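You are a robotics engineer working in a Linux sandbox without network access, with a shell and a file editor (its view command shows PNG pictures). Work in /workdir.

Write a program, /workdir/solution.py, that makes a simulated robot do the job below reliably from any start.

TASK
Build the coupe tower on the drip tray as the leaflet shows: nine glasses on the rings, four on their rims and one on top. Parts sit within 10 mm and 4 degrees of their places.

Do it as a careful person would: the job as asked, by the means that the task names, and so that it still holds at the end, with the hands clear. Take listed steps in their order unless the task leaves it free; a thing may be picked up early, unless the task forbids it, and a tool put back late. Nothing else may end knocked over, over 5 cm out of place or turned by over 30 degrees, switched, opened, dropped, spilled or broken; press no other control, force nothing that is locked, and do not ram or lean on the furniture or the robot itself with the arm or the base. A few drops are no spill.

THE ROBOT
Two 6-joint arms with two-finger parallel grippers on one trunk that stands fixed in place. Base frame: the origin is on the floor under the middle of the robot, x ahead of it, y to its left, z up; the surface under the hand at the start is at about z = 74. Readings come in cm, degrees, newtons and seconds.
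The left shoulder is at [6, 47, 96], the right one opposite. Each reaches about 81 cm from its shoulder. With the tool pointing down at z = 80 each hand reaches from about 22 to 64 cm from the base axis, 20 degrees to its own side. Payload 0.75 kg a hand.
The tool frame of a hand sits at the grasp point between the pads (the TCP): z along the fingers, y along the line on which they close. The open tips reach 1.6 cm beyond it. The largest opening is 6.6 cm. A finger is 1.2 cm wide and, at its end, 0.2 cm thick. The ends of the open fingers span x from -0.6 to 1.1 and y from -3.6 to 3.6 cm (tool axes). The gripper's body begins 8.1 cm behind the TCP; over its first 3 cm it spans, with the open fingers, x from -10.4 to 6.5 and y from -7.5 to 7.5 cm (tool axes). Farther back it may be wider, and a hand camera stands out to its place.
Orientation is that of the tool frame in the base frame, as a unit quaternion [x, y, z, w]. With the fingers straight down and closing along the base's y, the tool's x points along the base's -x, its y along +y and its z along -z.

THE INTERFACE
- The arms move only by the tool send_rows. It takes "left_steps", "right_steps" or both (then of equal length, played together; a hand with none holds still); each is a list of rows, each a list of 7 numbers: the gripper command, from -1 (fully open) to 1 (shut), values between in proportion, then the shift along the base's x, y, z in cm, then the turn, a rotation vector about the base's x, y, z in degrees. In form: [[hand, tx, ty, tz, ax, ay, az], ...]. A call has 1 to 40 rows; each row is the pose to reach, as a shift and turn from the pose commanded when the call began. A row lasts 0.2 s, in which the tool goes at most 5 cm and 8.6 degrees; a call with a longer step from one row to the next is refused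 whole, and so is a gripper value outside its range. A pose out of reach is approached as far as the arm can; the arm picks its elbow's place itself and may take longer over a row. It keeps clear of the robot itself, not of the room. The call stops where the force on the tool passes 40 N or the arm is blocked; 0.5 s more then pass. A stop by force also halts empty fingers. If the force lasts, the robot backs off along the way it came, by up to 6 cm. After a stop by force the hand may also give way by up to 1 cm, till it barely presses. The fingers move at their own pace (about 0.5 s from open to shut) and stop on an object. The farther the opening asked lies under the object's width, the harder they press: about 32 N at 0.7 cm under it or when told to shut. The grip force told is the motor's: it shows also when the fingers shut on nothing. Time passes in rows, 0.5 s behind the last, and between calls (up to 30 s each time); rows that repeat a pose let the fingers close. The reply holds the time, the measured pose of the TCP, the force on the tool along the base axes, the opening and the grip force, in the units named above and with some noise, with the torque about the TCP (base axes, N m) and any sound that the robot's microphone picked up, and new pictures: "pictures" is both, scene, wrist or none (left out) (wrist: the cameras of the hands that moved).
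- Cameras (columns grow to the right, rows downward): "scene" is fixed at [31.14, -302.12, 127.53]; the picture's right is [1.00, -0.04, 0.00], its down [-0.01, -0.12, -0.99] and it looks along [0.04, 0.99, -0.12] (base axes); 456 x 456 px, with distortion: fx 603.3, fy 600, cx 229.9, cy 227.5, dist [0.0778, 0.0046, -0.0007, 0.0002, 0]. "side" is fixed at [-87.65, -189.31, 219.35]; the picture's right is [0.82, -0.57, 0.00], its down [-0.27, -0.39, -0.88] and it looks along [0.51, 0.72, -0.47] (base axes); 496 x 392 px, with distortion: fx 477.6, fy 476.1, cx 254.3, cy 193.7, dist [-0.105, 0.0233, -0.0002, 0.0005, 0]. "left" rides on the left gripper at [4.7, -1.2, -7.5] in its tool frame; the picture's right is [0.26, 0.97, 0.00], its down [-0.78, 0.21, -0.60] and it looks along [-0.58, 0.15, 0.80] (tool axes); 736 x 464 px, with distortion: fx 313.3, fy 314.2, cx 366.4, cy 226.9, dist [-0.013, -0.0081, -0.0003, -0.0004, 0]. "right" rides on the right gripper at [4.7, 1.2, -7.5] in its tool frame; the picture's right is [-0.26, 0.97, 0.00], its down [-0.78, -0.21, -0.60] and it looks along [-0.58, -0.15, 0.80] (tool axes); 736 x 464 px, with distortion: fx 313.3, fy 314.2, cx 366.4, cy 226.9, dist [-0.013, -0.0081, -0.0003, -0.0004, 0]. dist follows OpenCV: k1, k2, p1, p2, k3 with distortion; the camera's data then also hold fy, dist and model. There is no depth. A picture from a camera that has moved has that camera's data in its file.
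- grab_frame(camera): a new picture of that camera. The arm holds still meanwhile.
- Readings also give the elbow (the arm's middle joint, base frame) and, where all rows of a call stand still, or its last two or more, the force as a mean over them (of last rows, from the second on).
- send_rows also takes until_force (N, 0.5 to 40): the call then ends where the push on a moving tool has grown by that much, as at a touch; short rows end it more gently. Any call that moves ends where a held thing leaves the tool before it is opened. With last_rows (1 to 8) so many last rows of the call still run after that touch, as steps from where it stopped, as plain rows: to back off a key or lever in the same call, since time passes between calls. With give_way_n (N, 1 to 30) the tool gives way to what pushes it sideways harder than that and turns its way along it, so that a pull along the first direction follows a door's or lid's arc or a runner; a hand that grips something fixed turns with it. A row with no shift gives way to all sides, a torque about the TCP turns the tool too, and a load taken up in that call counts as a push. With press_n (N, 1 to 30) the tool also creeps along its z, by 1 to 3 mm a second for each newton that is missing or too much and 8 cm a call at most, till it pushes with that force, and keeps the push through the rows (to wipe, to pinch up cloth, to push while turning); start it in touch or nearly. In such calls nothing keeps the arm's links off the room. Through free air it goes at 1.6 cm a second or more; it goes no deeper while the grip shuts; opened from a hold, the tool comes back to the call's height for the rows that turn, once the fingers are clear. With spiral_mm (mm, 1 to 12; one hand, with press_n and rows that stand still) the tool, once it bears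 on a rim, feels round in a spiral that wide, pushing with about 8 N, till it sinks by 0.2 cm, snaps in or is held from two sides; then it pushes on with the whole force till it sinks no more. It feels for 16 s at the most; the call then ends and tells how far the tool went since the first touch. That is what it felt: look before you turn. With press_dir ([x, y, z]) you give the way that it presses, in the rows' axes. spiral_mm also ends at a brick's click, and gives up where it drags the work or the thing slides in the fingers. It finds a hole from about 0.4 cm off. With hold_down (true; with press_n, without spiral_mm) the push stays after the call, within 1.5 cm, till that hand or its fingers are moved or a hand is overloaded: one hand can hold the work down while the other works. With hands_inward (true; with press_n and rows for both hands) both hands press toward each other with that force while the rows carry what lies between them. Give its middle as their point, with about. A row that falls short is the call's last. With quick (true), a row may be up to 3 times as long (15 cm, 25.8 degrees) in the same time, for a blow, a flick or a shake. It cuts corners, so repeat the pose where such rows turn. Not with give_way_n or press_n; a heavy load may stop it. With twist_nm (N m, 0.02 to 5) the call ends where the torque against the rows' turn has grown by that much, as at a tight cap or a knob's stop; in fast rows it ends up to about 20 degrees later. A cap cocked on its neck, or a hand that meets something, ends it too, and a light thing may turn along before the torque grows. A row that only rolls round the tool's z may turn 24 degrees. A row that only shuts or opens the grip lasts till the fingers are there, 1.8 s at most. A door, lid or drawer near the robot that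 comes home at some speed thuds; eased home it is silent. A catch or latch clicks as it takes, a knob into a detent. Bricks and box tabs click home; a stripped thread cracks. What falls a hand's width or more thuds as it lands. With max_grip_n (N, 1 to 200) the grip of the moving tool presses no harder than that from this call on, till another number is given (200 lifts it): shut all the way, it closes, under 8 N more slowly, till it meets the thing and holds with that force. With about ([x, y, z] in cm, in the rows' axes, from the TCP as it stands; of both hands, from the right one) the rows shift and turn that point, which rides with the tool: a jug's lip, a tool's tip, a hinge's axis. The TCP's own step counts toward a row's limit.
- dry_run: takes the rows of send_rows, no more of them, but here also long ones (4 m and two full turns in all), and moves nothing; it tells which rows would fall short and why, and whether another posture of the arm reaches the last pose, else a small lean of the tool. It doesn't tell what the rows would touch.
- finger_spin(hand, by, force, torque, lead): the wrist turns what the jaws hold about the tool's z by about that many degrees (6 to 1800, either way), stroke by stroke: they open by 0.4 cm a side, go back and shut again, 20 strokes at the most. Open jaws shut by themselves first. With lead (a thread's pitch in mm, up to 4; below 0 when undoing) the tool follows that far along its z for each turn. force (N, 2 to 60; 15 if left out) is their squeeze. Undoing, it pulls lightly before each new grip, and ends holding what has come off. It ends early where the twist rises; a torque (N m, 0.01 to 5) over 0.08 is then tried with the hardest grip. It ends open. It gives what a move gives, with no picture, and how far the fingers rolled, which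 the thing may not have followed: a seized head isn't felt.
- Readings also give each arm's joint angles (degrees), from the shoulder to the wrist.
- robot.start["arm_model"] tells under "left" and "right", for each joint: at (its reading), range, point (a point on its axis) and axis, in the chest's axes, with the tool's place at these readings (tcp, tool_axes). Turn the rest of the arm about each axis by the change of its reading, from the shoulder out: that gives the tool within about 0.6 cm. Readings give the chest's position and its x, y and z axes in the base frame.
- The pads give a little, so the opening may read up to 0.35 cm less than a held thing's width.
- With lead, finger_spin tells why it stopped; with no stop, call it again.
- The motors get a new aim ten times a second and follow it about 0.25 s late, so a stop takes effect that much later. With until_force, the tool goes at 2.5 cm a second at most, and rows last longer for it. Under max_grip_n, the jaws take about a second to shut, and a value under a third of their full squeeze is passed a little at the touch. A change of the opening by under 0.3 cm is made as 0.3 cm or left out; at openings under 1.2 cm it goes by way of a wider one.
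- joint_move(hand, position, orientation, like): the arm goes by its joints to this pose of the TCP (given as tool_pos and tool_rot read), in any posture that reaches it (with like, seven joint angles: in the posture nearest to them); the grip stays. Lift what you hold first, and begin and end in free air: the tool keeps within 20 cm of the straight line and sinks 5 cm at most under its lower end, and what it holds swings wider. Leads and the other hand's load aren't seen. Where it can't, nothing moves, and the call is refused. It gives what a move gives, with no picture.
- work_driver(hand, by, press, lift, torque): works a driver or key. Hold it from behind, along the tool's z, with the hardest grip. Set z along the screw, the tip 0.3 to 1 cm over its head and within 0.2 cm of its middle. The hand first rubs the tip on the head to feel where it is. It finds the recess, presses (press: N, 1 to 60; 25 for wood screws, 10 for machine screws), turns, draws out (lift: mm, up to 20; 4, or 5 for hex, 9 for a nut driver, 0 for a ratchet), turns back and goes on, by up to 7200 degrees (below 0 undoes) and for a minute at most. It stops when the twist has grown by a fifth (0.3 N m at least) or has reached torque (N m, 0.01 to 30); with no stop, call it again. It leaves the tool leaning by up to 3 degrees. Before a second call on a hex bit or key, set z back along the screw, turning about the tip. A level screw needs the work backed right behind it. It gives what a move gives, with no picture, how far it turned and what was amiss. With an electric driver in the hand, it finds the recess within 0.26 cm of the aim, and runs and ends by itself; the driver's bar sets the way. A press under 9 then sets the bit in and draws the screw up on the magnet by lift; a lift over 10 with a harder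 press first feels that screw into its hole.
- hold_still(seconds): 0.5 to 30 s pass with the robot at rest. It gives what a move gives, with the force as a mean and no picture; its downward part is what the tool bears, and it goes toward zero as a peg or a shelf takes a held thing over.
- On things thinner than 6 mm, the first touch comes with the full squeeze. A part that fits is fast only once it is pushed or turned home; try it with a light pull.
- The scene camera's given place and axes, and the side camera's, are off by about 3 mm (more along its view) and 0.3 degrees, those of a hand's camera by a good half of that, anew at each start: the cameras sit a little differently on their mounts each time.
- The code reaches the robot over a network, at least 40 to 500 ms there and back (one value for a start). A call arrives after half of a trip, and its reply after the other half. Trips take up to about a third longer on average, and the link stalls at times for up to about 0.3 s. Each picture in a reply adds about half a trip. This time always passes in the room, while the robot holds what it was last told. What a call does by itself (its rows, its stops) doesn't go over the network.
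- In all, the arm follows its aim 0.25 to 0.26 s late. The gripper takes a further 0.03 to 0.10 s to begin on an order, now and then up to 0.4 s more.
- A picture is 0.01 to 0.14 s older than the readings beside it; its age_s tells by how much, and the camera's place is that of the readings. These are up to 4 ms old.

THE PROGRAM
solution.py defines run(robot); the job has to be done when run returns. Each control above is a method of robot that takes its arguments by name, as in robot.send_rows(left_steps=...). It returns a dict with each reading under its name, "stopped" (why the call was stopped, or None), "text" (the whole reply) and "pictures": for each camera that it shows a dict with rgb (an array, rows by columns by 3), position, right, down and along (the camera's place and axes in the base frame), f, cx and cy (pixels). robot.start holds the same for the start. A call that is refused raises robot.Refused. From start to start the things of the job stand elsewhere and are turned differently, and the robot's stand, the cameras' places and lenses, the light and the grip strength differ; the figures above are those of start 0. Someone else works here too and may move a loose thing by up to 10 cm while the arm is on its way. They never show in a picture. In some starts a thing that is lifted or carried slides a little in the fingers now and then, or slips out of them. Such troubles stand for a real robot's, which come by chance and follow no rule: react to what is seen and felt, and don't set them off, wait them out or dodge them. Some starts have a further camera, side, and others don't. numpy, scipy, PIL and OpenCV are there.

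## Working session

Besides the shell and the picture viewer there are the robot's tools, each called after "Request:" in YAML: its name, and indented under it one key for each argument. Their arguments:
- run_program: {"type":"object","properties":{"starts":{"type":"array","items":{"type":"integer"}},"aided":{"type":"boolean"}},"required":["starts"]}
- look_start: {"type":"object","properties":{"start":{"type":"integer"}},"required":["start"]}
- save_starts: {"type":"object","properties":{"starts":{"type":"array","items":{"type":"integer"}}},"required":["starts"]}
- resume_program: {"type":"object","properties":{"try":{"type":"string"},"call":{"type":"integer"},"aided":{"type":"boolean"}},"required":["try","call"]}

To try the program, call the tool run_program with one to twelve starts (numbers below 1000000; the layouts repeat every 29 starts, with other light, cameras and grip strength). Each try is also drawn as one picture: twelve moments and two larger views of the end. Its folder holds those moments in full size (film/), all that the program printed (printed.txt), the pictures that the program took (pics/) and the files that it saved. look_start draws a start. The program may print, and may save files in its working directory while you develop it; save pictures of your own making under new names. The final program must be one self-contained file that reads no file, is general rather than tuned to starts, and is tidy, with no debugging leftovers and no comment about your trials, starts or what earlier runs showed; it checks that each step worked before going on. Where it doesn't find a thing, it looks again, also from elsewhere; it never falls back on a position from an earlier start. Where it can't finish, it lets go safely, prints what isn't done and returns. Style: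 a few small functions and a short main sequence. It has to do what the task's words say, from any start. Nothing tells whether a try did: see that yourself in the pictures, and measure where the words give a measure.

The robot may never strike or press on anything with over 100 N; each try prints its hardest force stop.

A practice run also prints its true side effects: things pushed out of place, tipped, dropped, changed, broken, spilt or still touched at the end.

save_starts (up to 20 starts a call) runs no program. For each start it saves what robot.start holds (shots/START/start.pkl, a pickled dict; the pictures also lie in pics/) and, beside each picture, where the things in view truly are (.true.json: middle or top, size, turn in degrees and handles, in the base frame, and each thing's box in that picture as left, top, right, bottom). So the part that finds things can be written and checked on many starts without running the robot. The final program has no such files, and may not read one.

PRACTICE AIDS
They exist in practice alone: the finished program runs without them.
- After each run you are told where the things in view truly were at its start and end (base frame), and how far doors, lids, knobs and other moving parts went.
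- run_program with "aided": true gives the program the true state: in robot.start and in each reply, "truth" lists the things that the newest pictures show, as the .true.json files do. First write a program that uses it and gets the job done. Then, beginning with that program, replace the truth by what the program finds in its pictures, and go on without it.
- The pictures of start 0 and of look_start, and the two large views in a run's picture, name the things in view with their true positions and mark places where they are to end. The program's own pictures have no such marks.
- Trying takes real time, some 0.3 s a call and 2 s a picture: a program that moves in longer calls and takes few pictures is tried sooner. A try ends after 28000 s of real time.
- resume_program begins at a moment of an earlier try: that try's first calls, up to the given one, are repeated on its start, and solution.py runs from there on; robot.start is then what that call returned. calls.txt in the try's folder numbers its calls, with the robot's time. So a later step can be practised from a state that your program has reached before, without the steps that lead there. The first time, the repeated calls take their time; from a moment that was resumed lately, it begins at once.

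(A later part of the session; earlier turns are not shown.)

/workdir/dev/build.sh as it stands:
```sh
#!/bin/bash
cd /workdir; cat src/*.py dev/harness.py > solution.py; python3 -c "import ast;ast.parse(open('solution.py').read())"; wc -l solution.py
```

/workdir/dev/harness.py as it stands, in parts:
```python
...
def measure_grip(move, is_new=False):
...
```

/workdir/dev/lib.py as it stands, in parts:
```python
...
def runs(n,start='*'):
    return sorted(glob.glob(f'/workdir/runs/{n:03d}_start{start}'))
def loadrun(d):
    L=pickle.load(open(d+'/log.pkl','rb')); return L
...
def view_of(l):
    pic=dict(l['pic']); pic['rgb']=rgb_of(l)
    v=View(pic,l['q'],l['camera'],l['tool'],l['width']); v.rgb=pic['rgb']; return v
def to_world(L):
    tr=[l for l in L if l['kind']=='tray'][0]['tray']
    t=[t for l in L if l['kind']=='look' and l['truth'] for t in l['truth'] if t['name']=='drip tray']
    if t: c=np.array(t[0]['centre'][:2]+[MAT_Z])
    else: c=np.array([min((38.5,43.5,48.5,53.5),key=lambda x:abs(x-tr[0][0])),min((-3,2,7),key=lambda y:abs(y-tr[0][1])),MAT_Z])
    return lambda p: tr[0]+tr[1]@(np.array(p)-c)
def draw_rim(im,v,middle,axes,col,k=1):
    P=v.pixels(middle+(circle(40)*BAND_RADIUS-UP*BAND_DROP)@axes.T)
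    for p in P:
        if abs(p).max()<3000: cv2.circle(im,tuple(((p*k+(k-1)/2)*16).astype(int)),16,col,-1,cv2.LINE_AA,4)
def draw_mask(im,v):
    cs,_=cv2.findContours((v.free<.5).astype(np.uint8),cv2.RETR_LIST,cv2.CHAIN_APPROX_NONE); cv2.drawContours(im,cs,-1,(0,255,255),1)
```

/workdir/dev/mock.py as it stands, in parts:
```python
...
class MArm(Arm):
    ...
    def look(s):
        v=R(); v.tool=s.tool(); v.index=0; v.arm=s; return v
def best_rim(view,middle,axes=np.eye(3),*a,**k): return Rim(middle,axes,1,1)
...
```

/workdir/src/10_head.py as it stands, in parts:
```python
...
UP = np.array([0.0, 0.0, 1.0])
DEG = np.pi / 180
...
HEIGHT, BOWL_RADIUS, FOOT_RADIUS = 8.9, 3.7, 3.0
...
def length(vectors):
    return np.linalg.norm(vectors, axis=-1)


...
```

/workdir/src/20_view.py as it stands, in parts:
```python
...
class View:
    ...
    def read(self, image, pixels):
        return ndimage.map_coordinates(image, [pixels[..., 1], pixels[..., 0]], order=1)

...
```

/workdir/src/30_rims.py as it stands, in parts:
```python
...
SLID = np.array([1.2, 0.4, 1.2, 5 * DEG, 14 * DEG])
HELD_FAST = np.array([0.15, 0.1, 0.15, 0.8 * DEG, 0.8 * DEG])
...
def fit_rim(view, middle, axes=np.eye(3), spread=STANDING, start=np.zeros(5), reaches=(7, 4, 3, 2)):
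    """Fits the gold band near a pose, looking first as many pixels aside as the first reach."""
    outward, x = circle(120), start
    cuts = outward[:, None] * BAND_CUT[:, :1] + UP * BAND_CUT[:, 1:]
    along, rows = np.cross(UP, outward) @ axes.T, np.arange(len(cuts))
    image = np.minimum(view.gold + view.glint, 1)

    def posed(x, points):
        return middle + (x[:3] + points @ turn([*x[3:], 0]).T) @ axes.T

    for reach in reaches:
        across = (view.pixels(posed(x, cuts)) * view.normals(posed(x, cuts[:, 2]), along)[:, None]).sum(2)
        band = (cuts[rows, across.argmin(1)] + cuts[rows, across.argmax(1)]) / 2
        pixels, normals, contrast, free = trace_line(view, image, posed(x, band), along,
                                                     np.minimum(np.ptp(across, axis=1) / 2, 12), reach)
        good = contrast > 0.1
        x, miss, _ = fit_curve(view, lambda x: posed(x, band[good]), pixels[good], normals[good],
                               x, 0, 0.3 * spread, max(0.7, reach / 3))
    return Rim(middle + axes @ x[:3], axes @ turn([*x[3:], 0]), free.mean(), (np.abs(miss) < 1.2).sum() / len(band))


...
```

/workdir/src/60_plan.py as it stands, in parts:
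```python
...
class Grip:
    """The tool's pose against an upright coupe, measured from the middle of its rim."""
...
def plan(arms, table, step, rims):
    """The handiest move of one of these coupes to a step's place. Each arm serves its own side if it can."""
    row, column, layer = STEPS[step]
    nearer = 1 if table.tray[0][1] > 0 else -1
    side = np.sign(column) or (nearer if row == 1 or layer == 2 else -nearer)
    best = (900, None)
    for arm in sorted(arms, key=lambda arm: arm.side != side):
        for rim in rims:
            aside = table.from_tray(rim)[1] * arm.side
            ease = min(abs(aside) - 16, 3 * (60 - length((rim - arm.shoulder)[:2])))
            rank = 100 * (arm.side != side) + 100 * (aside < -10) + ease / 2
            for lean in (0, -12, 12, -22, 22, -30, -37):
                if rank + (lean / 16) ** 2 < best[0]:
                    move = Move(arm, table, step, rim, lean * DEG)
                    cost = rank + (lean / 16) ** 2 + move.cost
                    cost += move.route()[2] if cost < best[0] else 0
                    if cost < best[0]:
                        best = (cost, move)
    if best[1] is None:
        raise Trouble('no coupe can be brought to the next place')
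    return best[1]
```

Request:
run_program:
  starts: [22,6,0,11]
  aided: true

```text
start 22: the program ran to its end; ended at 693 s after 574 calls; force stops 0; side effects: none; picture: runs/010_start22/film.png
truly, at the start (base frame, cm): coupe middle [38.4, 20.0, 78.4], turned 87.0 degrees; coupe middle [53.1, 20.4, 78.4], turned 79.0 degrees; coupe middle [68.6, 38.8, 78.4], turned 149.0 degrees; coupe middle [42.9, 31.3, 78.4], turned 90.0 degrees; coupe middle [54.9, 30.9, 78.4], turned 76.0 degrees; coupe middle [71.4, 18.4, 78.4], turned 4.0 degrees; coupe middle [42.5, 42.8, 78.4], turned -123.0 degrees; coupe middle [38.4, -16.7, 78.4], turned 84.0 degrees; coupe middle [51.1, -16.7, 78.4], turned 79.0 degrees; coupe middle [53.1, -43.4, 78.4], turned -163.0 degrees; coupe middle [44.4, -28.0, 78.4], turned 66.0 degrees; coupe middle [68.2, -38.8, 78.4], turned -82.0 degrees; coupe middle [41.4, -41.9, 78.4], turned 83.0 degrees; coupe middle [55.7, -29.0, 78.4], turned 89.0 degrees; drip tray middle [53.5, 2.0, 74.8], turned -90.0 degrees; absinthe glass middle [41.7, -52.5, 79.0], turned 90.0 degrees
truly, at the end (base frame, cm): coupe middle [53.4, 9.8, 78.9], turned 52.0 degrees; coupe middle [45.6, 9.9, 78.9], turned 61.0 degrees; coupe middle [61.4, 10.1, 78.9], turned 122.0 degrees; coupe middle [49.7, 6.0, 87.8], turned 15.0 degrees; coupe middle [57.7, 6.1, 87.8], turned -44.0 degrees; coupe middle [61.4, 2.0, 78.9], turned -10.0 degrees; coupe middle [53.3, 1.9, 96.7], turned 154.0 degrees; coupe middle [53.4, 2.0, 78.9], turned 134.0 degrees; coupe middle [53.5, -5.8, 78.9], turned 139.0 degrees; coupe middle [49.7, -1.8, 87.8], turned -36.0 degrees; coupe middle [45.5, 2.0, 78.9], turned 148.0 degrees; coupe middle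 [61.3, -5.8, 78.9], turned -50.0 degrees; coupe middle [57.3, -1.9, 87.8], turned 165.0 degrees; coupe middle [45.6, -5.6, 78.9], turned 138.0 degrees; absinthe glass middle [41.7, -52.5, 79.0], turned 90.0 degrees; absinthe glass middle [51.2, -52.5, 79.0], turned 90.0 degrees
survey 12 views 14 spare
unseen in hand, call 227
unseen in hand, call 229
unseen in hand, call 260
nudge 5 [-0.43  0.15  0.05]
unseen in hand, call 327
unseen in hand, call 496
slid 567 [-0.33 -0.05  0.19]
The tower stands.

start 6: the program ran to its end; ended at 783 s after 510 calls; force stops 0; side effects: none; picture: runs/010_start6/film.png
truly, at the start (base frame, cm): coupe middle [34.9, 28.0, 78.4], turned 99.0 degrees; coupe middle [56.8, 45.7, 78.4], turned 159.0 degrees; coupe middle [57.2, 25.0, 78.4], turned 90.0 degrees; coupe middle [45.6, 25.6, 78.4], turned 85.0 degrees; coupe middle [57.6, 35.1, 78.4], turned 90.0 degrees; coupe middle [77.0, 38.8, 78.4], turned -5.0 degrees; coupe middle [38.8, 45.6, 78.4], turned -87.0 degrees; coupe middle [37.0, -10.9, 78.4], turned 90.0 degrees; coupe middle [51.7, -11.7, 78.4], turned 89.0 degrees; coupe middle [54.6, -31.5, 78.4], turned -99.0 degrees; coupe middle [39.7, -20.0, 78.4], turned 180.0 degrees; coupe middle [51.3, -21.7, 78.4], turned 90.0 degrees; coupe middle [72.2, -26.8, 78.4], turned -152.0 degrees; coupe middle [34.7, -38.0, 78.4], turned 73.0 degrees; drip tray middle [48.5, 7.0, 74.8], turned -90.0 degrees; tower leaflet middle [75.1, 8.1, 87.3], turned -94.0 degrees
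truly, at the end (base frame, cm): coupe middle [48.6, 14.8, 78.9], turned 70.0 degrees; coupe middle [44.6, 11.0, 87.8], turned 139.0 degrees; coupe middle [56.7, 7.1, 78.9], turned 26.0 degrees; coupe middle [56.6, 15.0, 78.9], turned 43.0 degrees; coupe middle [40.8, 15.0, 78.9], turned 69.0 degrees; coupe middle [77.0, 38.8, 78.4], turned -5.0 degrees; coupe middle [52.7, 11.1, 87.8], turned -176.0 degrees; coupe middle [48.4, 7.1, 78.9], turned 135.0 degrees; coupe middle [48.2, -0.8, 78.9], turned 121.0 degrees; coupe middle [52.3, 3.0, 87.8], turned -32.0 degrees; coupe middle [40.3, 6.9, 78.9], turned -105.0 degrees; coupe middle [40.6, -0.5, 78.9], turned 130.0 degrees; coupe middle [56.4, -0.8, 78.9], turned -167.0 degrees; coupe middle [44.4, 3.3, 87.8], turned -166.0 degrees; absinthe glass middle [36.7, -47.5, 79.0], turned 90.0 degrees; absinthe glass middle [46.2, -47.5, 79.0], turned 90.0 degrees
survey 12 views 14 spare
slid 158 [-0.23  0.23  0.13]
Not done: no coupe can be brought to the next place. 13 of 14 coupes are in the tower.

start 0: the program ran to its end; ended at 658 s after 540 calls; force stops 0; side effects: none; picture: runs/010_start0/film.png
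truly, at the start (base frame, cm): coupe middle [35.5, 26.5, 78.4], turned 90.0 degrees; coupe middle [45.0, 25.4, 78.4], turned 84.0 degrees; coupe middle [55.6, 26.3, 78.4], turned 80.0 degrees; coupe middle [40.9, 36.3, 78.4], turned 82.0 degrees; coupe middle [45.1, 47.1, 78.4], turned 94.0 degrees; coupe middle [74.5, 38.7, 78.4], turned 0.0 degrees; coupe middle [63.7, 41.9, 78.4], turned 64.0 degrees; coupe middle [35.8, -11.9, 78.4], turned 97.0 degrees; coupe middle [69.2, -19.8, 78.4], turned -7.0 degrees; coupe middle [57.2, -11.7, 78.4], turned 81.0 degrees; coupe middle [34.6, -23.8, 78.4], turned 72.0 degrees; coupe middle [58.8, -21.8, 78.4], turned 101.0 degrees; coupe middle [62.8, -34.2, 78.4], turned 46.0 degrees; coupe middle [48.6, -23.6, 78.4], turned 93.0 degrees; drip tray middle [48.5, 7.0, 74.8], turned -90.0 degrees; absinthe glass middle [36.7, -47.5, 79.0], turned 90.0 degrees
truly, at the end (base frame, cm): coupe middle [48.3, 15.0, 78.9], turned 72.0 degrees; coupe middle [56.3, 7.1, 78.9], turned 15.0 degrees; coupe middle [56.4, 14.9, 78.9], turned 44.0 degrees; coupe middle [52.6, 11.1, 87.8], turned 17.0 degrees; coupe middle [48.6, 7.0, 96.7], turned -34.0 degrees; coupe middle [44.5, 10.7, 87.8], turned 25.0 degrees; coupe middle [40.8, 14.9, 78.9], turned 124.0 degrees; coupe middle [48.4, 6.8, 78.9], turned 146.0 degrees; coupe middle [40.4, 7.1, 78.9], turned -25.0 degrees; coupe middle [56.4, -1.0, 78.9], turned 134.0 degrees; coupe middle [44.4, 2.9, 87.8], turned 167.0 degrees; coupe middle [48.5, -0.9, 78.9], turned 138.0 degrees; coupe middle [40.6, -0.8, 78.9], turned 24.0 degrees; coupe middle [52.3, 3.1, 87.8], turned 149.0 degrees; absinthe glass middle [36.7, -47.5, 79.0], turned 90.0 degrees; absinthe glass middle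 [46.2, -47.5, 79.0], turned 90.0 degrees
survey 12 views 14 spare
unseen in hand, call 262
unseen in hand, call 264
unseen in hand, call 529
The tower stands.

start 11: the program ran to its end; ended at 780 s after 575 calls; force stops 0; side effects: none; picture: runs/010_start11/film.png
truly, at the start (base frame, cm): coupe middle [31.4, 20.6, 78.4], turned 78.0 degrees; coupe middle [41.0, 21.5, 78.4], turned 90.0 degrees; coupe middle [71.8, 25.4, 78.4], turned 149.0 degrees; coupe middle [34.6, 31.5, 78.4], turned 88.0 degrees; coupe middle [53.9, 28.1, 78.4], turned 65.0 degrees; coupe middle [66.8, 37.6, 78.4], turned 151.0 degrees; coupe middle [45.9, 39.4, 78.4], turned -14.0 degrees; coupe middle [30.6, -16.5, 78.4], turned 89.0 degrees; coupe middle [40.5, -16.8, 78.4], turned -5.0 degrees; coupe middle [53.3, -16.0, 78.4], turned 87.0 degrees; coupe middle [29.9, -28.3, 78.4], turned 83.0 degrees; coupe middle [46.2, -27.0, 78.4], turned 94.0 degrees; coupe middle [58.5, -36.1, 78.4], turned -130.0 degrees; coupe middle [32.5, -42.6, 78.4], turned -168.0 degrees; drip tray middle [43.5, 2.0, 74.8], turned -90.0 degrees; tower leaflet middle [73.1, -4.0, 87.3], turned -79.0 degrees
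truly, at the end (base frame, cm): coupe middle [51.5, 1.9, 78.9], turned 19.0 degrees; coupe middle [51.5, 9.9, 78.9], turned 58.0 degrees; coupe middle [43.5, 1.8, 96.7], turned 177.0 degrees; coupe middle [47.4, 6.0, 87.8], turned 27.0 degrees; coupe middle [35.4, 10.0, 78.9], turned 57.0 degrees; coupe middle [43.5, 9.7, 78.9], turned -145.0 degrees; coupe middle [39.9, 5.8, 87.8], turned -66.0 degrees; coupe middle [43.6, 2.1, 78.9], turned 149.0 degrees; coupe middle [43.4, -5.8, 78.9], turned 21.0 degrees; coupe middle [51.3, -6.0, 78.9], turned 123.0 degrees; coupe middle [35.5, -5.8, 78.9], turned 104.0 degrees; coupe middle [35.5, 2.0, 78.9], turned 157.0 degrees; coupe middle [47.6, -1.9, 87.8], turned -121.0 degrees; coupe middle [39.6, -2.1, 87.8], turned -82.0 degrees; absinthe glass middle [31.7, -52.5, 79.0], turned 90.0 degrees; absinthe glass middle [41.2, -52.5, 79.0], turned 90.0 degrees
survey 12 views 14 spare
slid 195 [ 0.43 -0.11  0.03]
nudge 3 [-0.36  0.33 -0.03]
The tower stands.
```

```bash
cd /workdir; ls runs/010_start6 runs/010_start6/film | head -40; ls runs/010_start6/pics | wc -l; head -c 1500 runs/010_start6/printed.txt; du -sh runs; df -h /workdir | tail -1
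```

```text
runs/010_start6:
calls.txt
film
film.png
log.pkl
pics
printed.txt
solution.py

runs/010_start6/film:
00_0s.png
01_39s.png
02_64s.png
03_107s.png
04_135s.png
05_196s.png
06_245s.png
07_337s.png
08_419s.png
09_581s.png
10_680s.png
11_783s.png
390
survey 12 views 14 spare
slid 158 [-0.23  0.23  0.13]
Not done: no coupe can be brought to the next place. 13 of 14 coupes are in the tower.
1.4G	runs
/dev/vda        252G  2.9G   79G   4% /
```

View /workdir/runs/010_start22/film.png

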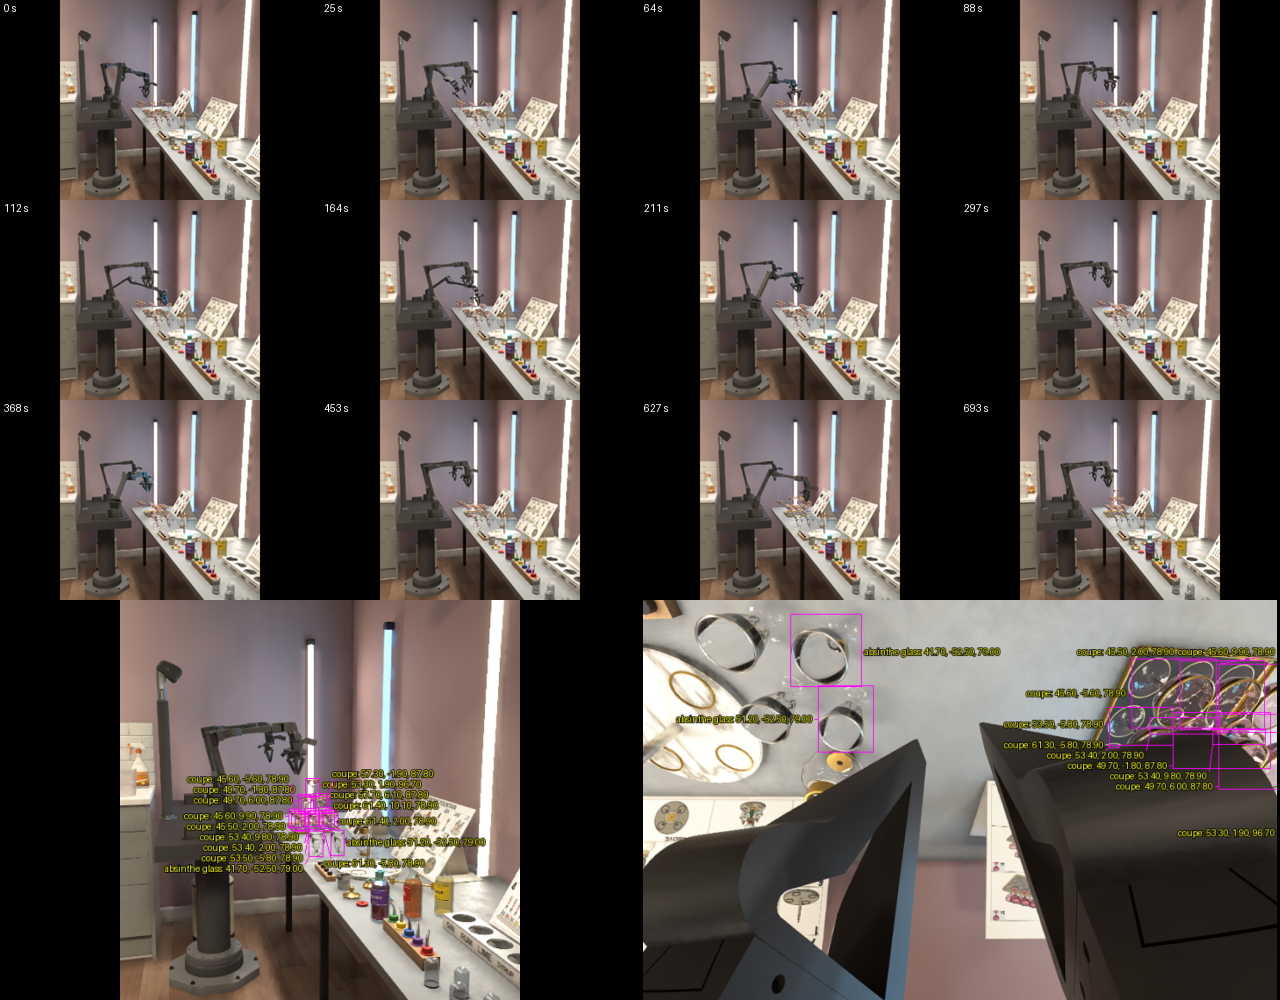

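```bash
cd /workdir/dev; cat > t11.py <<'EOF'
# held trace: for each held measurement, error of the believed foot/centre against truth
from lib import *
import sys
def held_rows(d):
    L=loadrun(d); W=to_world(L); out=[]
    for i,l in enumerate(L):
        if l['kind']=='plan': p=l; k=0
        if l['kind']=='held':
            v=L[l['look']]; pos,ax=v['tool']; off,gax=l['grip']
            glass=ax@gax.T; mid=pos-glass@off; c=mid-glass[:,2]*4.45
            T=[t for t in v['truth'] if t['name']=='coupe']; t=min(T,key=lambda t:length(W(t['centre'])-c))
            out.append(dict(step=p['step'],k=k,n=v['n'],arm=v['arm'],lean=np.arcsin(-p['grip'][1][0,2])/DEG,found=l['found'],err=c-W(t['centre']),tilt=np.arccos(min(glass[2,2],1))/DEG,ttilt=t.get('tilt'),tool=ax.T@(W(t['centre'])-pos),look=l['look'],width=v['width'],toplace=W(t['centre'])+UP*4.45-p['place'])); k+=1
    return L,out
if __name__=='__main__':
  for d in runs(int(sys.argv[1]),sys.argv[2] if len(sys.argv)>2 else '*'):
    L,out=held_rows(d); print(d)
    e=np.array([o['err'] for o in out if length(o['err'])<2]); print(' err mean',e.mean(0),'std',e.std(0))
    for o in out:
        if not o['found'] or length(o['err'])>0.3 or len(sys.argv)>3 and o['step'] in map(int,sys.argv[3:]): print('  ',o['step'],o['k'],o['n'],'look',o['look'],o['arm'],round(o['lean']),o['found'],'err',o['err'],'tilt',round(o['tilt'],1),o['ttilt'],'in tool',o['tool'],o['width'],'toplace',o['toplace'])
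EOF
python3 t11.py 10
```

```text
/workdir/runs/010_start0
 err mean [-0.02 -0.01 -0.05] std [0.08 0.1  0.08]
   5 4 262 look 306 right 0 False err [-0.07  0.04 -0.04] tilt 0.3 1 in tool [ 0.17 -2.28  5.34] 0.27 toplace [0.  0.  0.4]
   5 5 264 look 309 right 0 False err [-0.    0.08 -0.06] tilt 0.3 1 in tool [ 0.2  -2.22  5.3 ] 0.27 toplace [0.  0.  0.1]
   8 1 359 look 424 right 0 True err [-0.12 -0.25 -0.12] tilt 0.7 2 in tool [ 0.02 -2.38  5.37] 0.28 toplace [ 21.98 -33.11  11.5 ]
   13 1 524 look 629 left 0 True err [-0.07 -0.27  0.14] tilt 0.3 1 in tool [0.4  2.46 5.26] 0.29 toplace [-3.64 40.17 -6.5 ]
   13 3 529 look 635 left 0 False err [-0.08  0.19  0.13] tilt 0.2 1 in tool [0.35 2.38 5.23] 0.29 toplace [-0.1  0.1  1.2]
/workdir/runs/010_start11
 err mean [ 0.06  0.01 -0.12] std [0.06 0.05 0.05]
   3 4 195 look 223 right 0 True err [ 0.23 -0.11 -0.24] tilt 3.0 1 in tool [ 0.13 -2.15  5.21] 0.23 toplace [-0.1 -0.1  0.7]
   3 5 197 look 226 right 0 True err [ 0.15 -0.09 -0.27] tilt 0.2 3 in tool [ 0.16 -2.22  5.2 ] 0.23 toplace [-0.1  0.2  0.2]
/workdir/runs/010_start22
 err mean [ 0.06 -0.03 -0.1 ] std [0.05 0.07 0.04]
   4 4 227 look 263 left 0 False err [ 0.13  0.02 -0.09] tilt 0.3 1 in tool [0.33 2.23 5.29] 0.23 toplace [-0.1 -0.   0.6]
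   4 5 229 look 266 left 0 False err [ 0.08  0.03 -0.18] tilt 0.3 1 in tool [0.31 2.31 5.21] 0.23 toplace [ 0.  -0.1  0.1]
   5 3 260 look 303 right 0 False err [ 0.03  0.04 -0.01] tilt 0.1 1 in tool [ 0.16 -2.11  5.3 ] 0.3 toplace [-0.2 -0.4  1.2]
   6 4 327 look 386 right 0 False err [ 0.08  0.07 -0.1 ] tilt 0.4 2 in tool [ 0.11 -2.18  5.3 ] 0.28 toplace [-0.2 -0.1  0.4]
   11 4 496 look 595 left 0 False err [ 0.04  0.   -0.05] tilt 0.1 1 in tool [0.2  2.23 5.33] 0.37 toplace [-0.05  0.25  0.4 ]
   13 5 567 look 682 left -30 True err [ 0.15 -0.21 -0.16] tilt 1.7 1 in tool [2.64 2.22 4.76] 0.32 toplace [ 0.  -0.1  0.1]
/workdir/runs/010_start6
 err mean [-0.01 -0.04 -0.06] std [0.07 0.06 0.07]
```

```bash
cd /workdir/dev; cat > t12.py <<'EOF'
from lib import *
import sys
# usage: run start look... : shows the held looks with the believed rim
ims=[]
for spec in sys.argv[2:]:
    s,looks=spec.split(':'); L=loadrun(runs(int(sys.argv[1]),s)[0])
    for i in map(int,looks.split(',')):
        v=view_of(L[i]); h=[l for l in L if l['kind']=='held' and l['look']==i][0]
        pos,ax=v.tool; im=v.rgb.copy()
        off,gax=h['old']; glass=ax@gax.T; mid=pos-glass@off
        a,b=fit_rim(v,mid,glass,HELD_FAST),best_rim(v,mid,glass,SLID)
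        print(s,i,'held',round(a.in_view,2),round(a.traced,2),'slid',round(b.in_view,2),round(b.traced,2))
        off,gax=h['grip']; glass=ax@gax.T; mid=pos-glass@off
        draw_rim(im,v,mid,glass,(255,0,0)); draw_mask(im,v); ims.append(im)
while len(ims)%2: ims.append(ims[0]*0)
cv2.imwrite('v.png',np.vstack([np.hstack(ims[i:i+2]) for i in range(0,len(ims),2)])[...,::-1])
EOF
python3 t12.py 10 0:306,635 22:263,303 11:223,226
```

```text
0 306 held 0.51 0.21 slid 0.51 0.28
0 635 held 0.52 0.26 slid 0.52 0.28
22 263 held 0.52 0.19 slid 0.52 0.19
22 303 held 0.5 0.23 slid 0.5 0.31
11 223 held 0.5 0.25 slid 0.5 0.33
11 226 held 0.5 0.35 slid 0.49 0.38
```

View /workdir/dev/v.png

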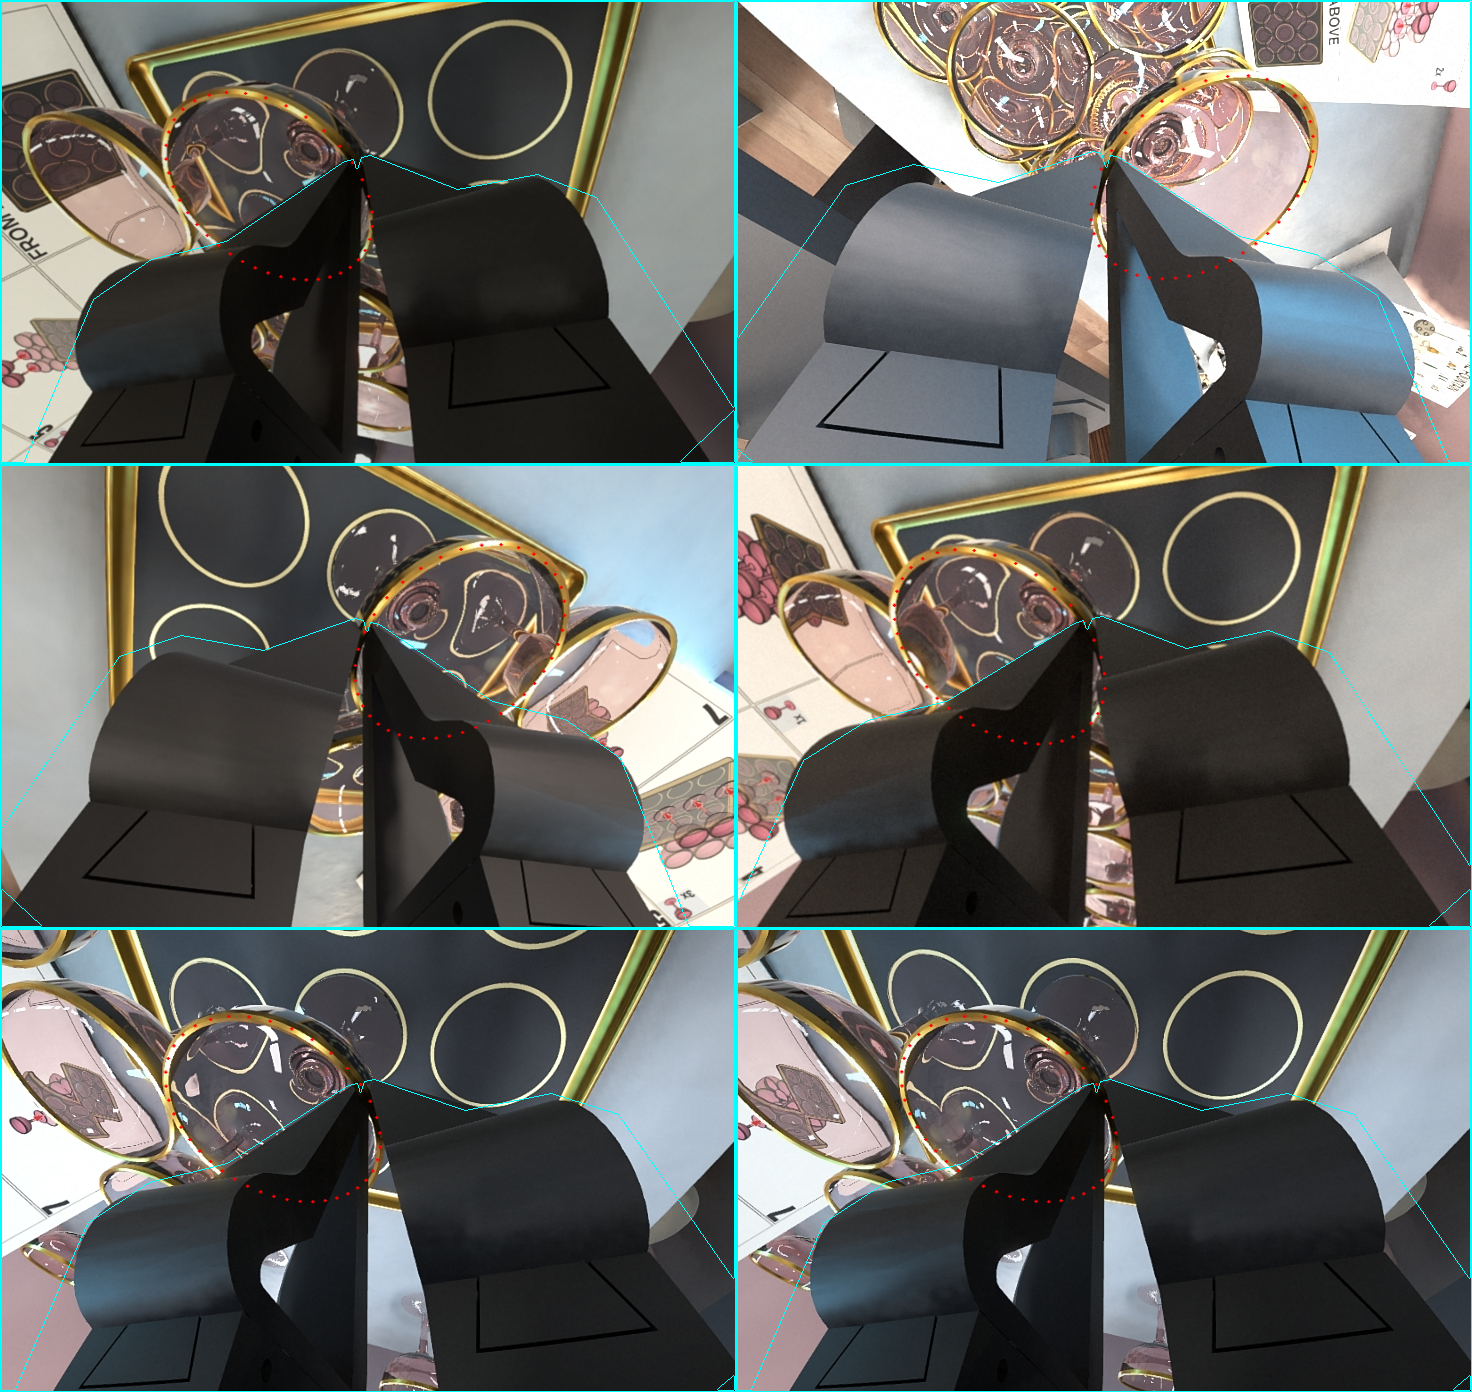

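```bash
cd /workdir/dev; cat > t13.py <<'EOF'
from t11 import *
for r in map(int,sys.argv[1:]):
  for d in runs(r):
    L=loadrun(d); W=to_world(L)
    for i,l in enumerate(L):
        if l['kind']=='plan': p=l; first=True
        if l['kind']=='held' and first and 'grip' in l:
            first=False
            lean=np.arcsin(-p['grip'][1][0,2])/DEG
            if abs(lean)<5: continue
            v=L[l['look']]; pos,ax=v['tool']; off,gax=p['grip']; glass=ax@gax.T; c=pos-glass@off-glass[:,2]*4.45
            t=min([t for t in v['truth'] if t['name']=='coupe'],key=lambda t:length(W(t['centre'])-c))
            o2,g2=l['grip']; gl2=ax@g2.T
            print(d[-8:],p['step'],p['arm'][0],round(lean),'truth-plan centre (glass frame)',glass.T@(W(t['centre'])-c),'rim shift',glass.T@(glass@off-gl2@o2),'axis',glass.T@gl2[:,2]/DEG*[1,1,0],'ttilt',t['tilt'],'w',v['width'])
EOF
python3 t13.py 10
```

```text
0_start0 2 r -22 truth-plan centre (glass frame) [-0.03  0.09 -0.1 ] rim shift [-0.15 -0.   -0.19] axis [-1.11 -0.68  0.  ] ttilt 1 w 0.21
0_start0 3 r -22 truth-plan centre (glass frame) [-0.12  0.03 -0.03] rim shift [-0.22 -0.01 -0.14] axis [-1.36 -1.73  0.  ] ttilt 2 w 0.25
0_start0 6 r -37 truth-plan centre (glass frame) [ 0.13 -0.09  0.19] rim shift [-0.17  0.05  0.03] axis [-1.52  2.53  0.  ] ttilt 1 w 0.36
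0_start0 10 r -30 truth-plan centre (glass frame) [-0.06  0.18  0.03] rim shift [-0.25  0.02 -0.14] axis [-1.79 -1.16  0.  ] ttilt 2 w 0.27
0_start0 11 l -37 truth-plan centre (glass frame) [-0.15 -0.36 -0.18] rim shift [-0.25  0.07 -0.3 ] axis [-2.84  4.28  0.  ] ttilt 6 w 0.36
_start11 4 l -12 truth-plan centre (glass frame) [-0.08 -0.14 -0.12] rim shift [-0.2  -0.03 -0.18] axis [-0.71  0.79  0.  ] ttilt 2 w 0.36
_start11 13 l -37 truth-plan centre (glass frame) [-0.29 -0.32 -0.07] rim shift [-0.34 -0.09 -0.21] axis [-1.76  1.98  0.  ] ttilt 4 w 0.28
_start22 0 l -37 truth-plan centre (glass frame) [-0.09 -0.25 -0.29] rim shift [-0.13 -0.01 -0.37] axis [-0.98  2.91  0.  ] ttilt 4 w 0.41
_start22 1 l -12 truth-plan centre (glass frame) [-0.11 -0.09  0.01] rim shift [-0.27 -0.   -0.08] axis [-2.85  0.1   0.  ] ttilt 3 w 0.3
_start22 2 r -22 truth-plan centre (glass frame) [-0.07  0.29 -0.13] rim shift [-0.18  0.   -0.23] axis [-1.01 -1.6   0.  ] ttilt 3 w 0.23
_start22 3 r -22 truth-plan centre (glass frame) [-0.22  0.18 -0.25] rim shift [-0.21 -0.   -0.34] axis [-0.64 -2.37  0.  ] ttilt 3 w 0.3
_start22 9 l 12 truth-plan centre (glass frame) [-0.02 -0.1  -0.22] rim shift [ 0.05  0.11 -0.37] axis [0.35 1.01 0.  ] ttilt 2 w 0.28
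_start22 10 r -30 truth-plan centre (glass frame) [-0.   -0.09  0.08] rim shift [-0.03  0.09  0.01] axis [-1.23  2.57  0.  ] ttilt 1 w 0.37
_start22 13 l -30 truth-plan centre (glass frame) [-0.18 -0.23 -0.29] rim shift [-0.15  0.05 -0.43] axis [-0.56  2.83  0.  ] ttilt 4 w 0.32
0_start6 2 r -37 truth-plan centre (glass frame) [ 0.1   0.3  -0.11] rim shift [-0.26 -0.02 -0.31] axis [-3.4  -2.92  0.  ] ttilt 6 w 0.32
0_start6 3 r -22 truth-plan centre (glass frame) [-0.02 -0.12  0.14] rim shift [-0.04  0.02 -0.01] axis [0.57 2.35 0.  ] ttilt 2 w 0.28
0_start6 10 r -30 truth-plan centre (glass frame) [-0.04  0.2  -0.1 ] rim shift [-0.24  0.01 -0.19] axis [-1.5  -0.88  0.  ] ttilt 1 w 0.24
```

```bash
cd /workdir/dev; cat t8.py; cat > t14.py <<'EOF'
# replay the in-hand filter offline with the current src, against truth
from lib import *
import sys
class M: pass
def replay(d):
    L=loadrun(d); W=to_world(L); out=[]
    for i,l in enumerate(L):
        if l['kind']=='plan': p=l; m=M(); m.grip=Grip(*p['grip']); k=0
        if l['kind']=='held':
            lk=L[l['look']]; v=view_of(lk); m.arm=M(); m.arm.look=lambda v=v:v; m.arm.holds=True
            old=m.grip; measure_grip(m,k==0); pos,ax=v.tool
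            glass=ax@m.grip.axes.T; mid=pos-glass@m.grip.offset; c=mid-glass[:,2]*4.45
            t=min([t for t in lk['truth'] if t['name']=='coupe'],key=lambda t:length(W(t['centre'])-c))
            foot=lambda g:g.axes.T@(-UP*HEIGHT-g.offset)
            out.append([k,m.grip is not old,length(foot(m.grip)-foot(old)),*(ax.T@(c-W(t['centre'])))*[1,1 if lk['arm']=='left' else -1,1],np.arccos(min(glass[2,2],1))/DEG-t['tilt'],l['look']]); k+=1
    return np.array(out)
if __name__=='__main__':
  from multiprocessing import Pool
  D=[d for r in sys.argv[1:] for d in runs(int(r))]
  for d,o in zip(D,Pool(2).map(replay,D)):
    e=o[:,3:6]; ok=length(e)<2; late=(o[:,0]>=4)&ok
    print(d[-12:],len(o),'unseen',int((o[:,1]==0).sum()),'jumps',int(((o[:,0]>0)&(o[:,2]>.3)).sum()),'mean',e[ok].mean(0),'std',e[ok].std(0),'late max',length(e[late]).max().round(2),'tilt err',o[ok,6].mean().round(1),o[ok,6].std().round(1))
EOF
time python3 t14.py 10
```

```text
# evaluate rim fits on logged close-ups
from lib import *
import lib,sys,time
def cases(ds,kinds=('pick_up','measure_grip')):
    for d in ds:
        L=loadrun(d); W=to_world(L); mat=74.4 if '/009' in d else MAT_Z
        for i,l in enumerate(L):
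            if l['kind']=='plan': p=l
            if l['kind']=='look' and l['by'][0] in kinds and l['truth']:
                pos,ax=l['tool']; g=ax@p['grip'][1].T; m=pos-g@p['grip'][0]
                T=[t for t in l['truth'] if t['name']=='coupe']
                if l['by'][0]=='pick_up': m=p['rim']
                if not T: continue
                t=min(T,key=lambda t:length(W(t['centre'])+UP*4.45-m)); c=W(t['centre'])+UP*(mat-MAT_Z+.04)
                if length(c+UP*4.45-m)>2: continue
                if l['by'][0]=='pick_up':
                    back=(m-pos)@ax[:,2]; kind='high' if back>7 else 'near' if back>3 else 'in'
                else: kind='held'
                yield dict(d=d[-14:],l=l,kind=kind,m=m,g=g,c=c,tilt=t['tilt'],lean=round(np.arcsin(-p['grip'][1][0,2])/DEG),step=p['step'])
def evaluate(C,verbose=True,ims=None):
    R=[]
    for k in C:
        v=k.get('v') or view_of(k['l'])
        if k['kind']=='held': r=best_rim(v,k['m'],k['g'],SLID)
        elif k['kind']=='in': r=best_rim(v,k['m'],about_z(np.arctan2(k['g'][1,0],k['g'][0,0])),LOOSE*[1,1,1,2,2])
        else: r=best_rim(v,k['m'])
        e=r.middle-r.axes[:,2]*4.45-k['c']; y=about_z(np.arctan2(k['g'][1,0],k['g'][0,0])); s=1 if k['l']['arm']=='right' else -1
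        R.append([*(e@y*[1,s,1]),*(r.axes[:,2]@y*[1,s,1])[:2]/DEG,r.tilt/DEG-k['tilt'],r.traced/r.in_view])
        if verbose and(not r.found or length(e)>.35 or abs(R[-1][5])>2.2):
            print(k['d'],k['step'],k['l']['n'],k['kind'],k['lean'],np.array(R[-1]),k['tilt'])
            if ims is not None:
                im=v.rgb.copy(); draw_rim(im,v,r.middle,r.axes,(0,0,255)); ims.append(im[:300,130:610])
    R=np.array(R)
    for kind in('high','near','in','held'):
        for lo,hi in((-15,30),(-40,-15)):
            s=np.array([k['kind']==kind and lo<k['lean']<=hi for k in C])
            if s.any(): print(kind.ljust(5),lo,s.sum(),'mean',R[s].mean(0),'std',R[s].std(0),'min share',R[s,-1].min().round(2))
    return R
if __name__=='__main__':
    C=list(cases([d for n in sys.argv[1:] for d in runs(int(n))])); t=time.time(); ims=[]
    evaluate(C,ims=ims); print((time.time()-t)/len(C))
    if ims: show(ims[:12],4)
s/010_start0 84 unseen 3 jumps 0 mean [ 0.03 -0.03  0.03] std [0.08 0.09 0.09] late max 0.25 tilt err -0.7 0.7
/010_start11 89 unseen 0 jumps 1 mean [-0.01  0.03  0.13] std [0.06 0.05 0.05] late max 0.35 tilt err -0.6 0.7
/010_start22 89 unseen 5 jumps 1 mean [0.   0.05 0.11] std [0.06 0.05 0.05] late max 0.31 tilt err -0.7 0.7
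s/010_start6 78 unseen 0 jumps 1 mean [ 0.02 -0.01  0.05] std [0.07 0.07 0.08] late max 0.23 tilt err -0.5 0.6
real	0m25.546s
user	0m45.952s
sys	0m2.745s
```

```bash
cd /workdir; cp -r src /tmp/src_010; python3 - <<'EOF'
import re
p='src/30_rims.py'; s=open(p).read()
s=s.replace("""    image = np.minimum(view.gold + view.glint, 1)

    def posed""","""    image = np.minimum(view.gold + view.glint, 1)
    slop = max(0.7, 0.04 * view.focal[0] / length(middle - view.position))

    def posed""")
s=s.replace("x, 0, 0.3 * spread, max(0.7, reach / 3))","x, 0, 0.3 * spread, max(slop, reach / 3))")
s=s.replace("(np.abs(miss) < 1.2).sum()","(np.abs(miss) < 1.7 * slop).sum()")
open(p,'w').write(s)
EOF
cd dev; python3 t14.py 10; sed -i 's/0.04 \* view.focal/0.055 * view.focal/' ../src/30_rims.py; python3 t14.py 10
```

```text
s/010_start0 84 unseen 0 jumps 1 mean [ 0.03 -0.03  0.04] std [0.08 0.09 0.09] late max 0.23 tilt err -0.6 0.7
/010_start11 89 unseen 0 jumps 1 mean [-0.01  0.03  0.12] std [0.06 0.05 0.05] late max 0.32 tilt err -0.6 0.7
/010_start22 89 unseen 1 jumps 1 mean [0.   0.04 0.1 ] std [0.06 0.05 0.04] late max 0.29 tilt err -0.6 0.7
s/010_start6 78 unseen 0 jumps 2 mean [ 0.03 -0.02  0.04] std [0.07 0.08 0.08] late max 0.23 tilt err -0.4 0.6
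s/010_start0 84 unseen 0 jumps 0 mean [ 0.03 -0.03  0.04] std [0.08 0.09 0.09] late max 0.25 tilt err -0.6 0.7
/010_start11 89 unseen 0 jumps 0 mean [-0.01  0.02  0.11] std [0.06 0.05 0.05] late max 0.24 tilt err -0.6 0.6
/010_start22 89 unseen 2 jumps 1 mean [-0.    0.04  0.09] std [0.06 0.05 0.04] late max 0.27 tilt err -0.6 0.7
s/010_start6 78 unseen 0 jumps 2 mean [ 0.02 -0.03  0.03] std [0.07 0.08 0.07] late max 0.23 tilt err -0.4 0.6
```

```bash
cd /workdir; sed -i 's/for lean in (0, -12, 12, -22, 22, -30, -37):/for lean in (0, -12, 12, -22, 22, -30, -37, -44, -51, -58):/' src/60_plan.py; cd dev; for s in 6 0 11 22 5 12 28 2; do echo $s; done | xargs -P 2 -n 1 python3 mock.py 2>&1 | cut -c1-260
```

```text
6 14 1437 5 l0:0+0 l0:0+0 r-37:12+0 r-30:0+0 l0:0+0 r0:0+0 r0:0+0 l0:0+0 r0:-0+0 l0:0+0 r-30:0+0 l0:0+0 r0:0+0 l-51:16+2
    {'tip': (1.8, 'lower', 7), 'body': (3.2, 'lower', 2), 'leaf': (5.6, 'pick_up', 13), 'joint': (5.9, 'carry', 13), 'gleaf': (5.4, 'lower', 2), 'glass': (2.1, 'carry', 1)}
0 14 1494 6 l0:-0+0 l0:0+0 r-22:0+1 r-30:0+0 l0:0+0 r0:0+0 r-37:5+0 l0:1+0 r0:0+0 l0:-0+0 r-30:0+0 l-37:19+1 r0:0+0 l0:-0+0
    {'tip': (1.8, 'lower', 7), 'body': (3.3, 'pick_up', 6), 'leaf': (4.5, 'pick_up', 6), 'joint': (8.3, 'carry', 11), 'gleaf': (2.3, 'carry', 6), 'glass': (2.1, 'carry', 1)}
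11 14 1450 5 l0:0+0 l0:0+0 r0:0+0 r0:0+0 l-12:5+0 r0:0+0 r0:0+0 l-44:9+0 r0:0+0 l0:0+0 r0:1+0 l0:0+0 r0:0+0 l0:0+1
    {'tip': (1.7, 'lower', 4), 'body': (2.9, 'pick_up', 7), 'leaf': (6.1, 'pick_up', 7), 'joint': (10.5, 'pick_up', 7), 'gleaf': (4.5, 'carry', 7), 'glass': (2.1, 'carry', 1)}
22 14 1407 7 l-44:4+0 l-12:0+0 r-30:0+0 r-22:-0+1 l0:0+0 r0:0+0 r0:0+0 l0:0+0 r0:-0+0 l-22:-0+0 r-30:0+0 l0:0+0 r0:-0+0 l-30:0+0
    {'tip': (1.9, 'lower', 7), 'body': (3.1, 'pick_up', 0), 'leaf': (3.5, 'pick_up', 0), 'joint': (10.0, 'pick_up', 0), 'gleaf': (0.0, 'carry', 0), 'glass': (1.9, 'carry', 4)}
5 14 1387 5 l0:0+0 l0:0+0 r0:0+0 r0:0+0 l0:0+0 r0:0+0 r0:0+0 l-37:4+0 r0:1+0 l0:0+0 r0:0+0 l0:0+0 r0:0+0 l0:0+0
    {'tip': (1.8, 'lower', 4), 'body': (5.4, 'pick_up', 7), 'leaf': (5.3, 'pick_up', 7), 'joint': (10.5, 'look_at<sim', 14), 'gleaf': (2.9, 'carry', 7), 'glass': (2.1, 'carry', 1)}
12 14 1441 5 l0:-0+0 l0:-0+0 r0:0+0 r0:0+0 l-44:3+0 r-12:8+0 r0:0+0 l0:0+0 r0:0+0 l0:0+0 r0:0+0 l0:0+0 r0:0+0 l0:0+1
    {'tip': (1.9, 'lower', 5), 'body': (4.7, 'pick_up', 4), 'leaf': (7.3, 'pick_up', 4), 'joint': (9.5, 'carry', 5), 'gleaf': (4.3, 'lower', 2), 'glass': (2.1, 'carry', 1)}
28 14 1436 5 l0:0+0 l0:0+0 r0:-0+0 r0:0+0 l0:0+0 r0:0+0 r-37:6+1 l0:-0+0 r0:0+0 l0:1+0 r0:-0+0 l0:-0+0 r0:0+0 l0:0+1
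    {'tip': (2.0, 'lower', 7), 'body': (5.8, 'pick_up', 6), 'leaf': (8.1, 'pick_up', 6), 'joint': (7.4, 'carry', 6), 'gleaf': (4.2, 'carry', 6), 'glass': (2.1, 'carry', 1)}
2 14 1390 4 r0:0+0 l0:0+0 r0:0+0 l0:0+0 l0:0+0 r-44:3+0 l0:-0+0 l0:0+0 r0:0+0 l0:0+0 r0:0+0 l0:-0+0 r0:-0+0 r0:0+0
    {'tip': (1.8, 'lower', 2), 'body': (5.6, 'pick_up', 5), 'leaf': (8.5, 'pick_up', 5), 'joint': (11.9, 'look_at<sim', 10), 'gleaf': (4.8, 'carry', 1), 'glass': (2.1, 'carry', 1)}
```

```bash
cd /workdir; dev/build.sh
```

```text
940 solution.py
```

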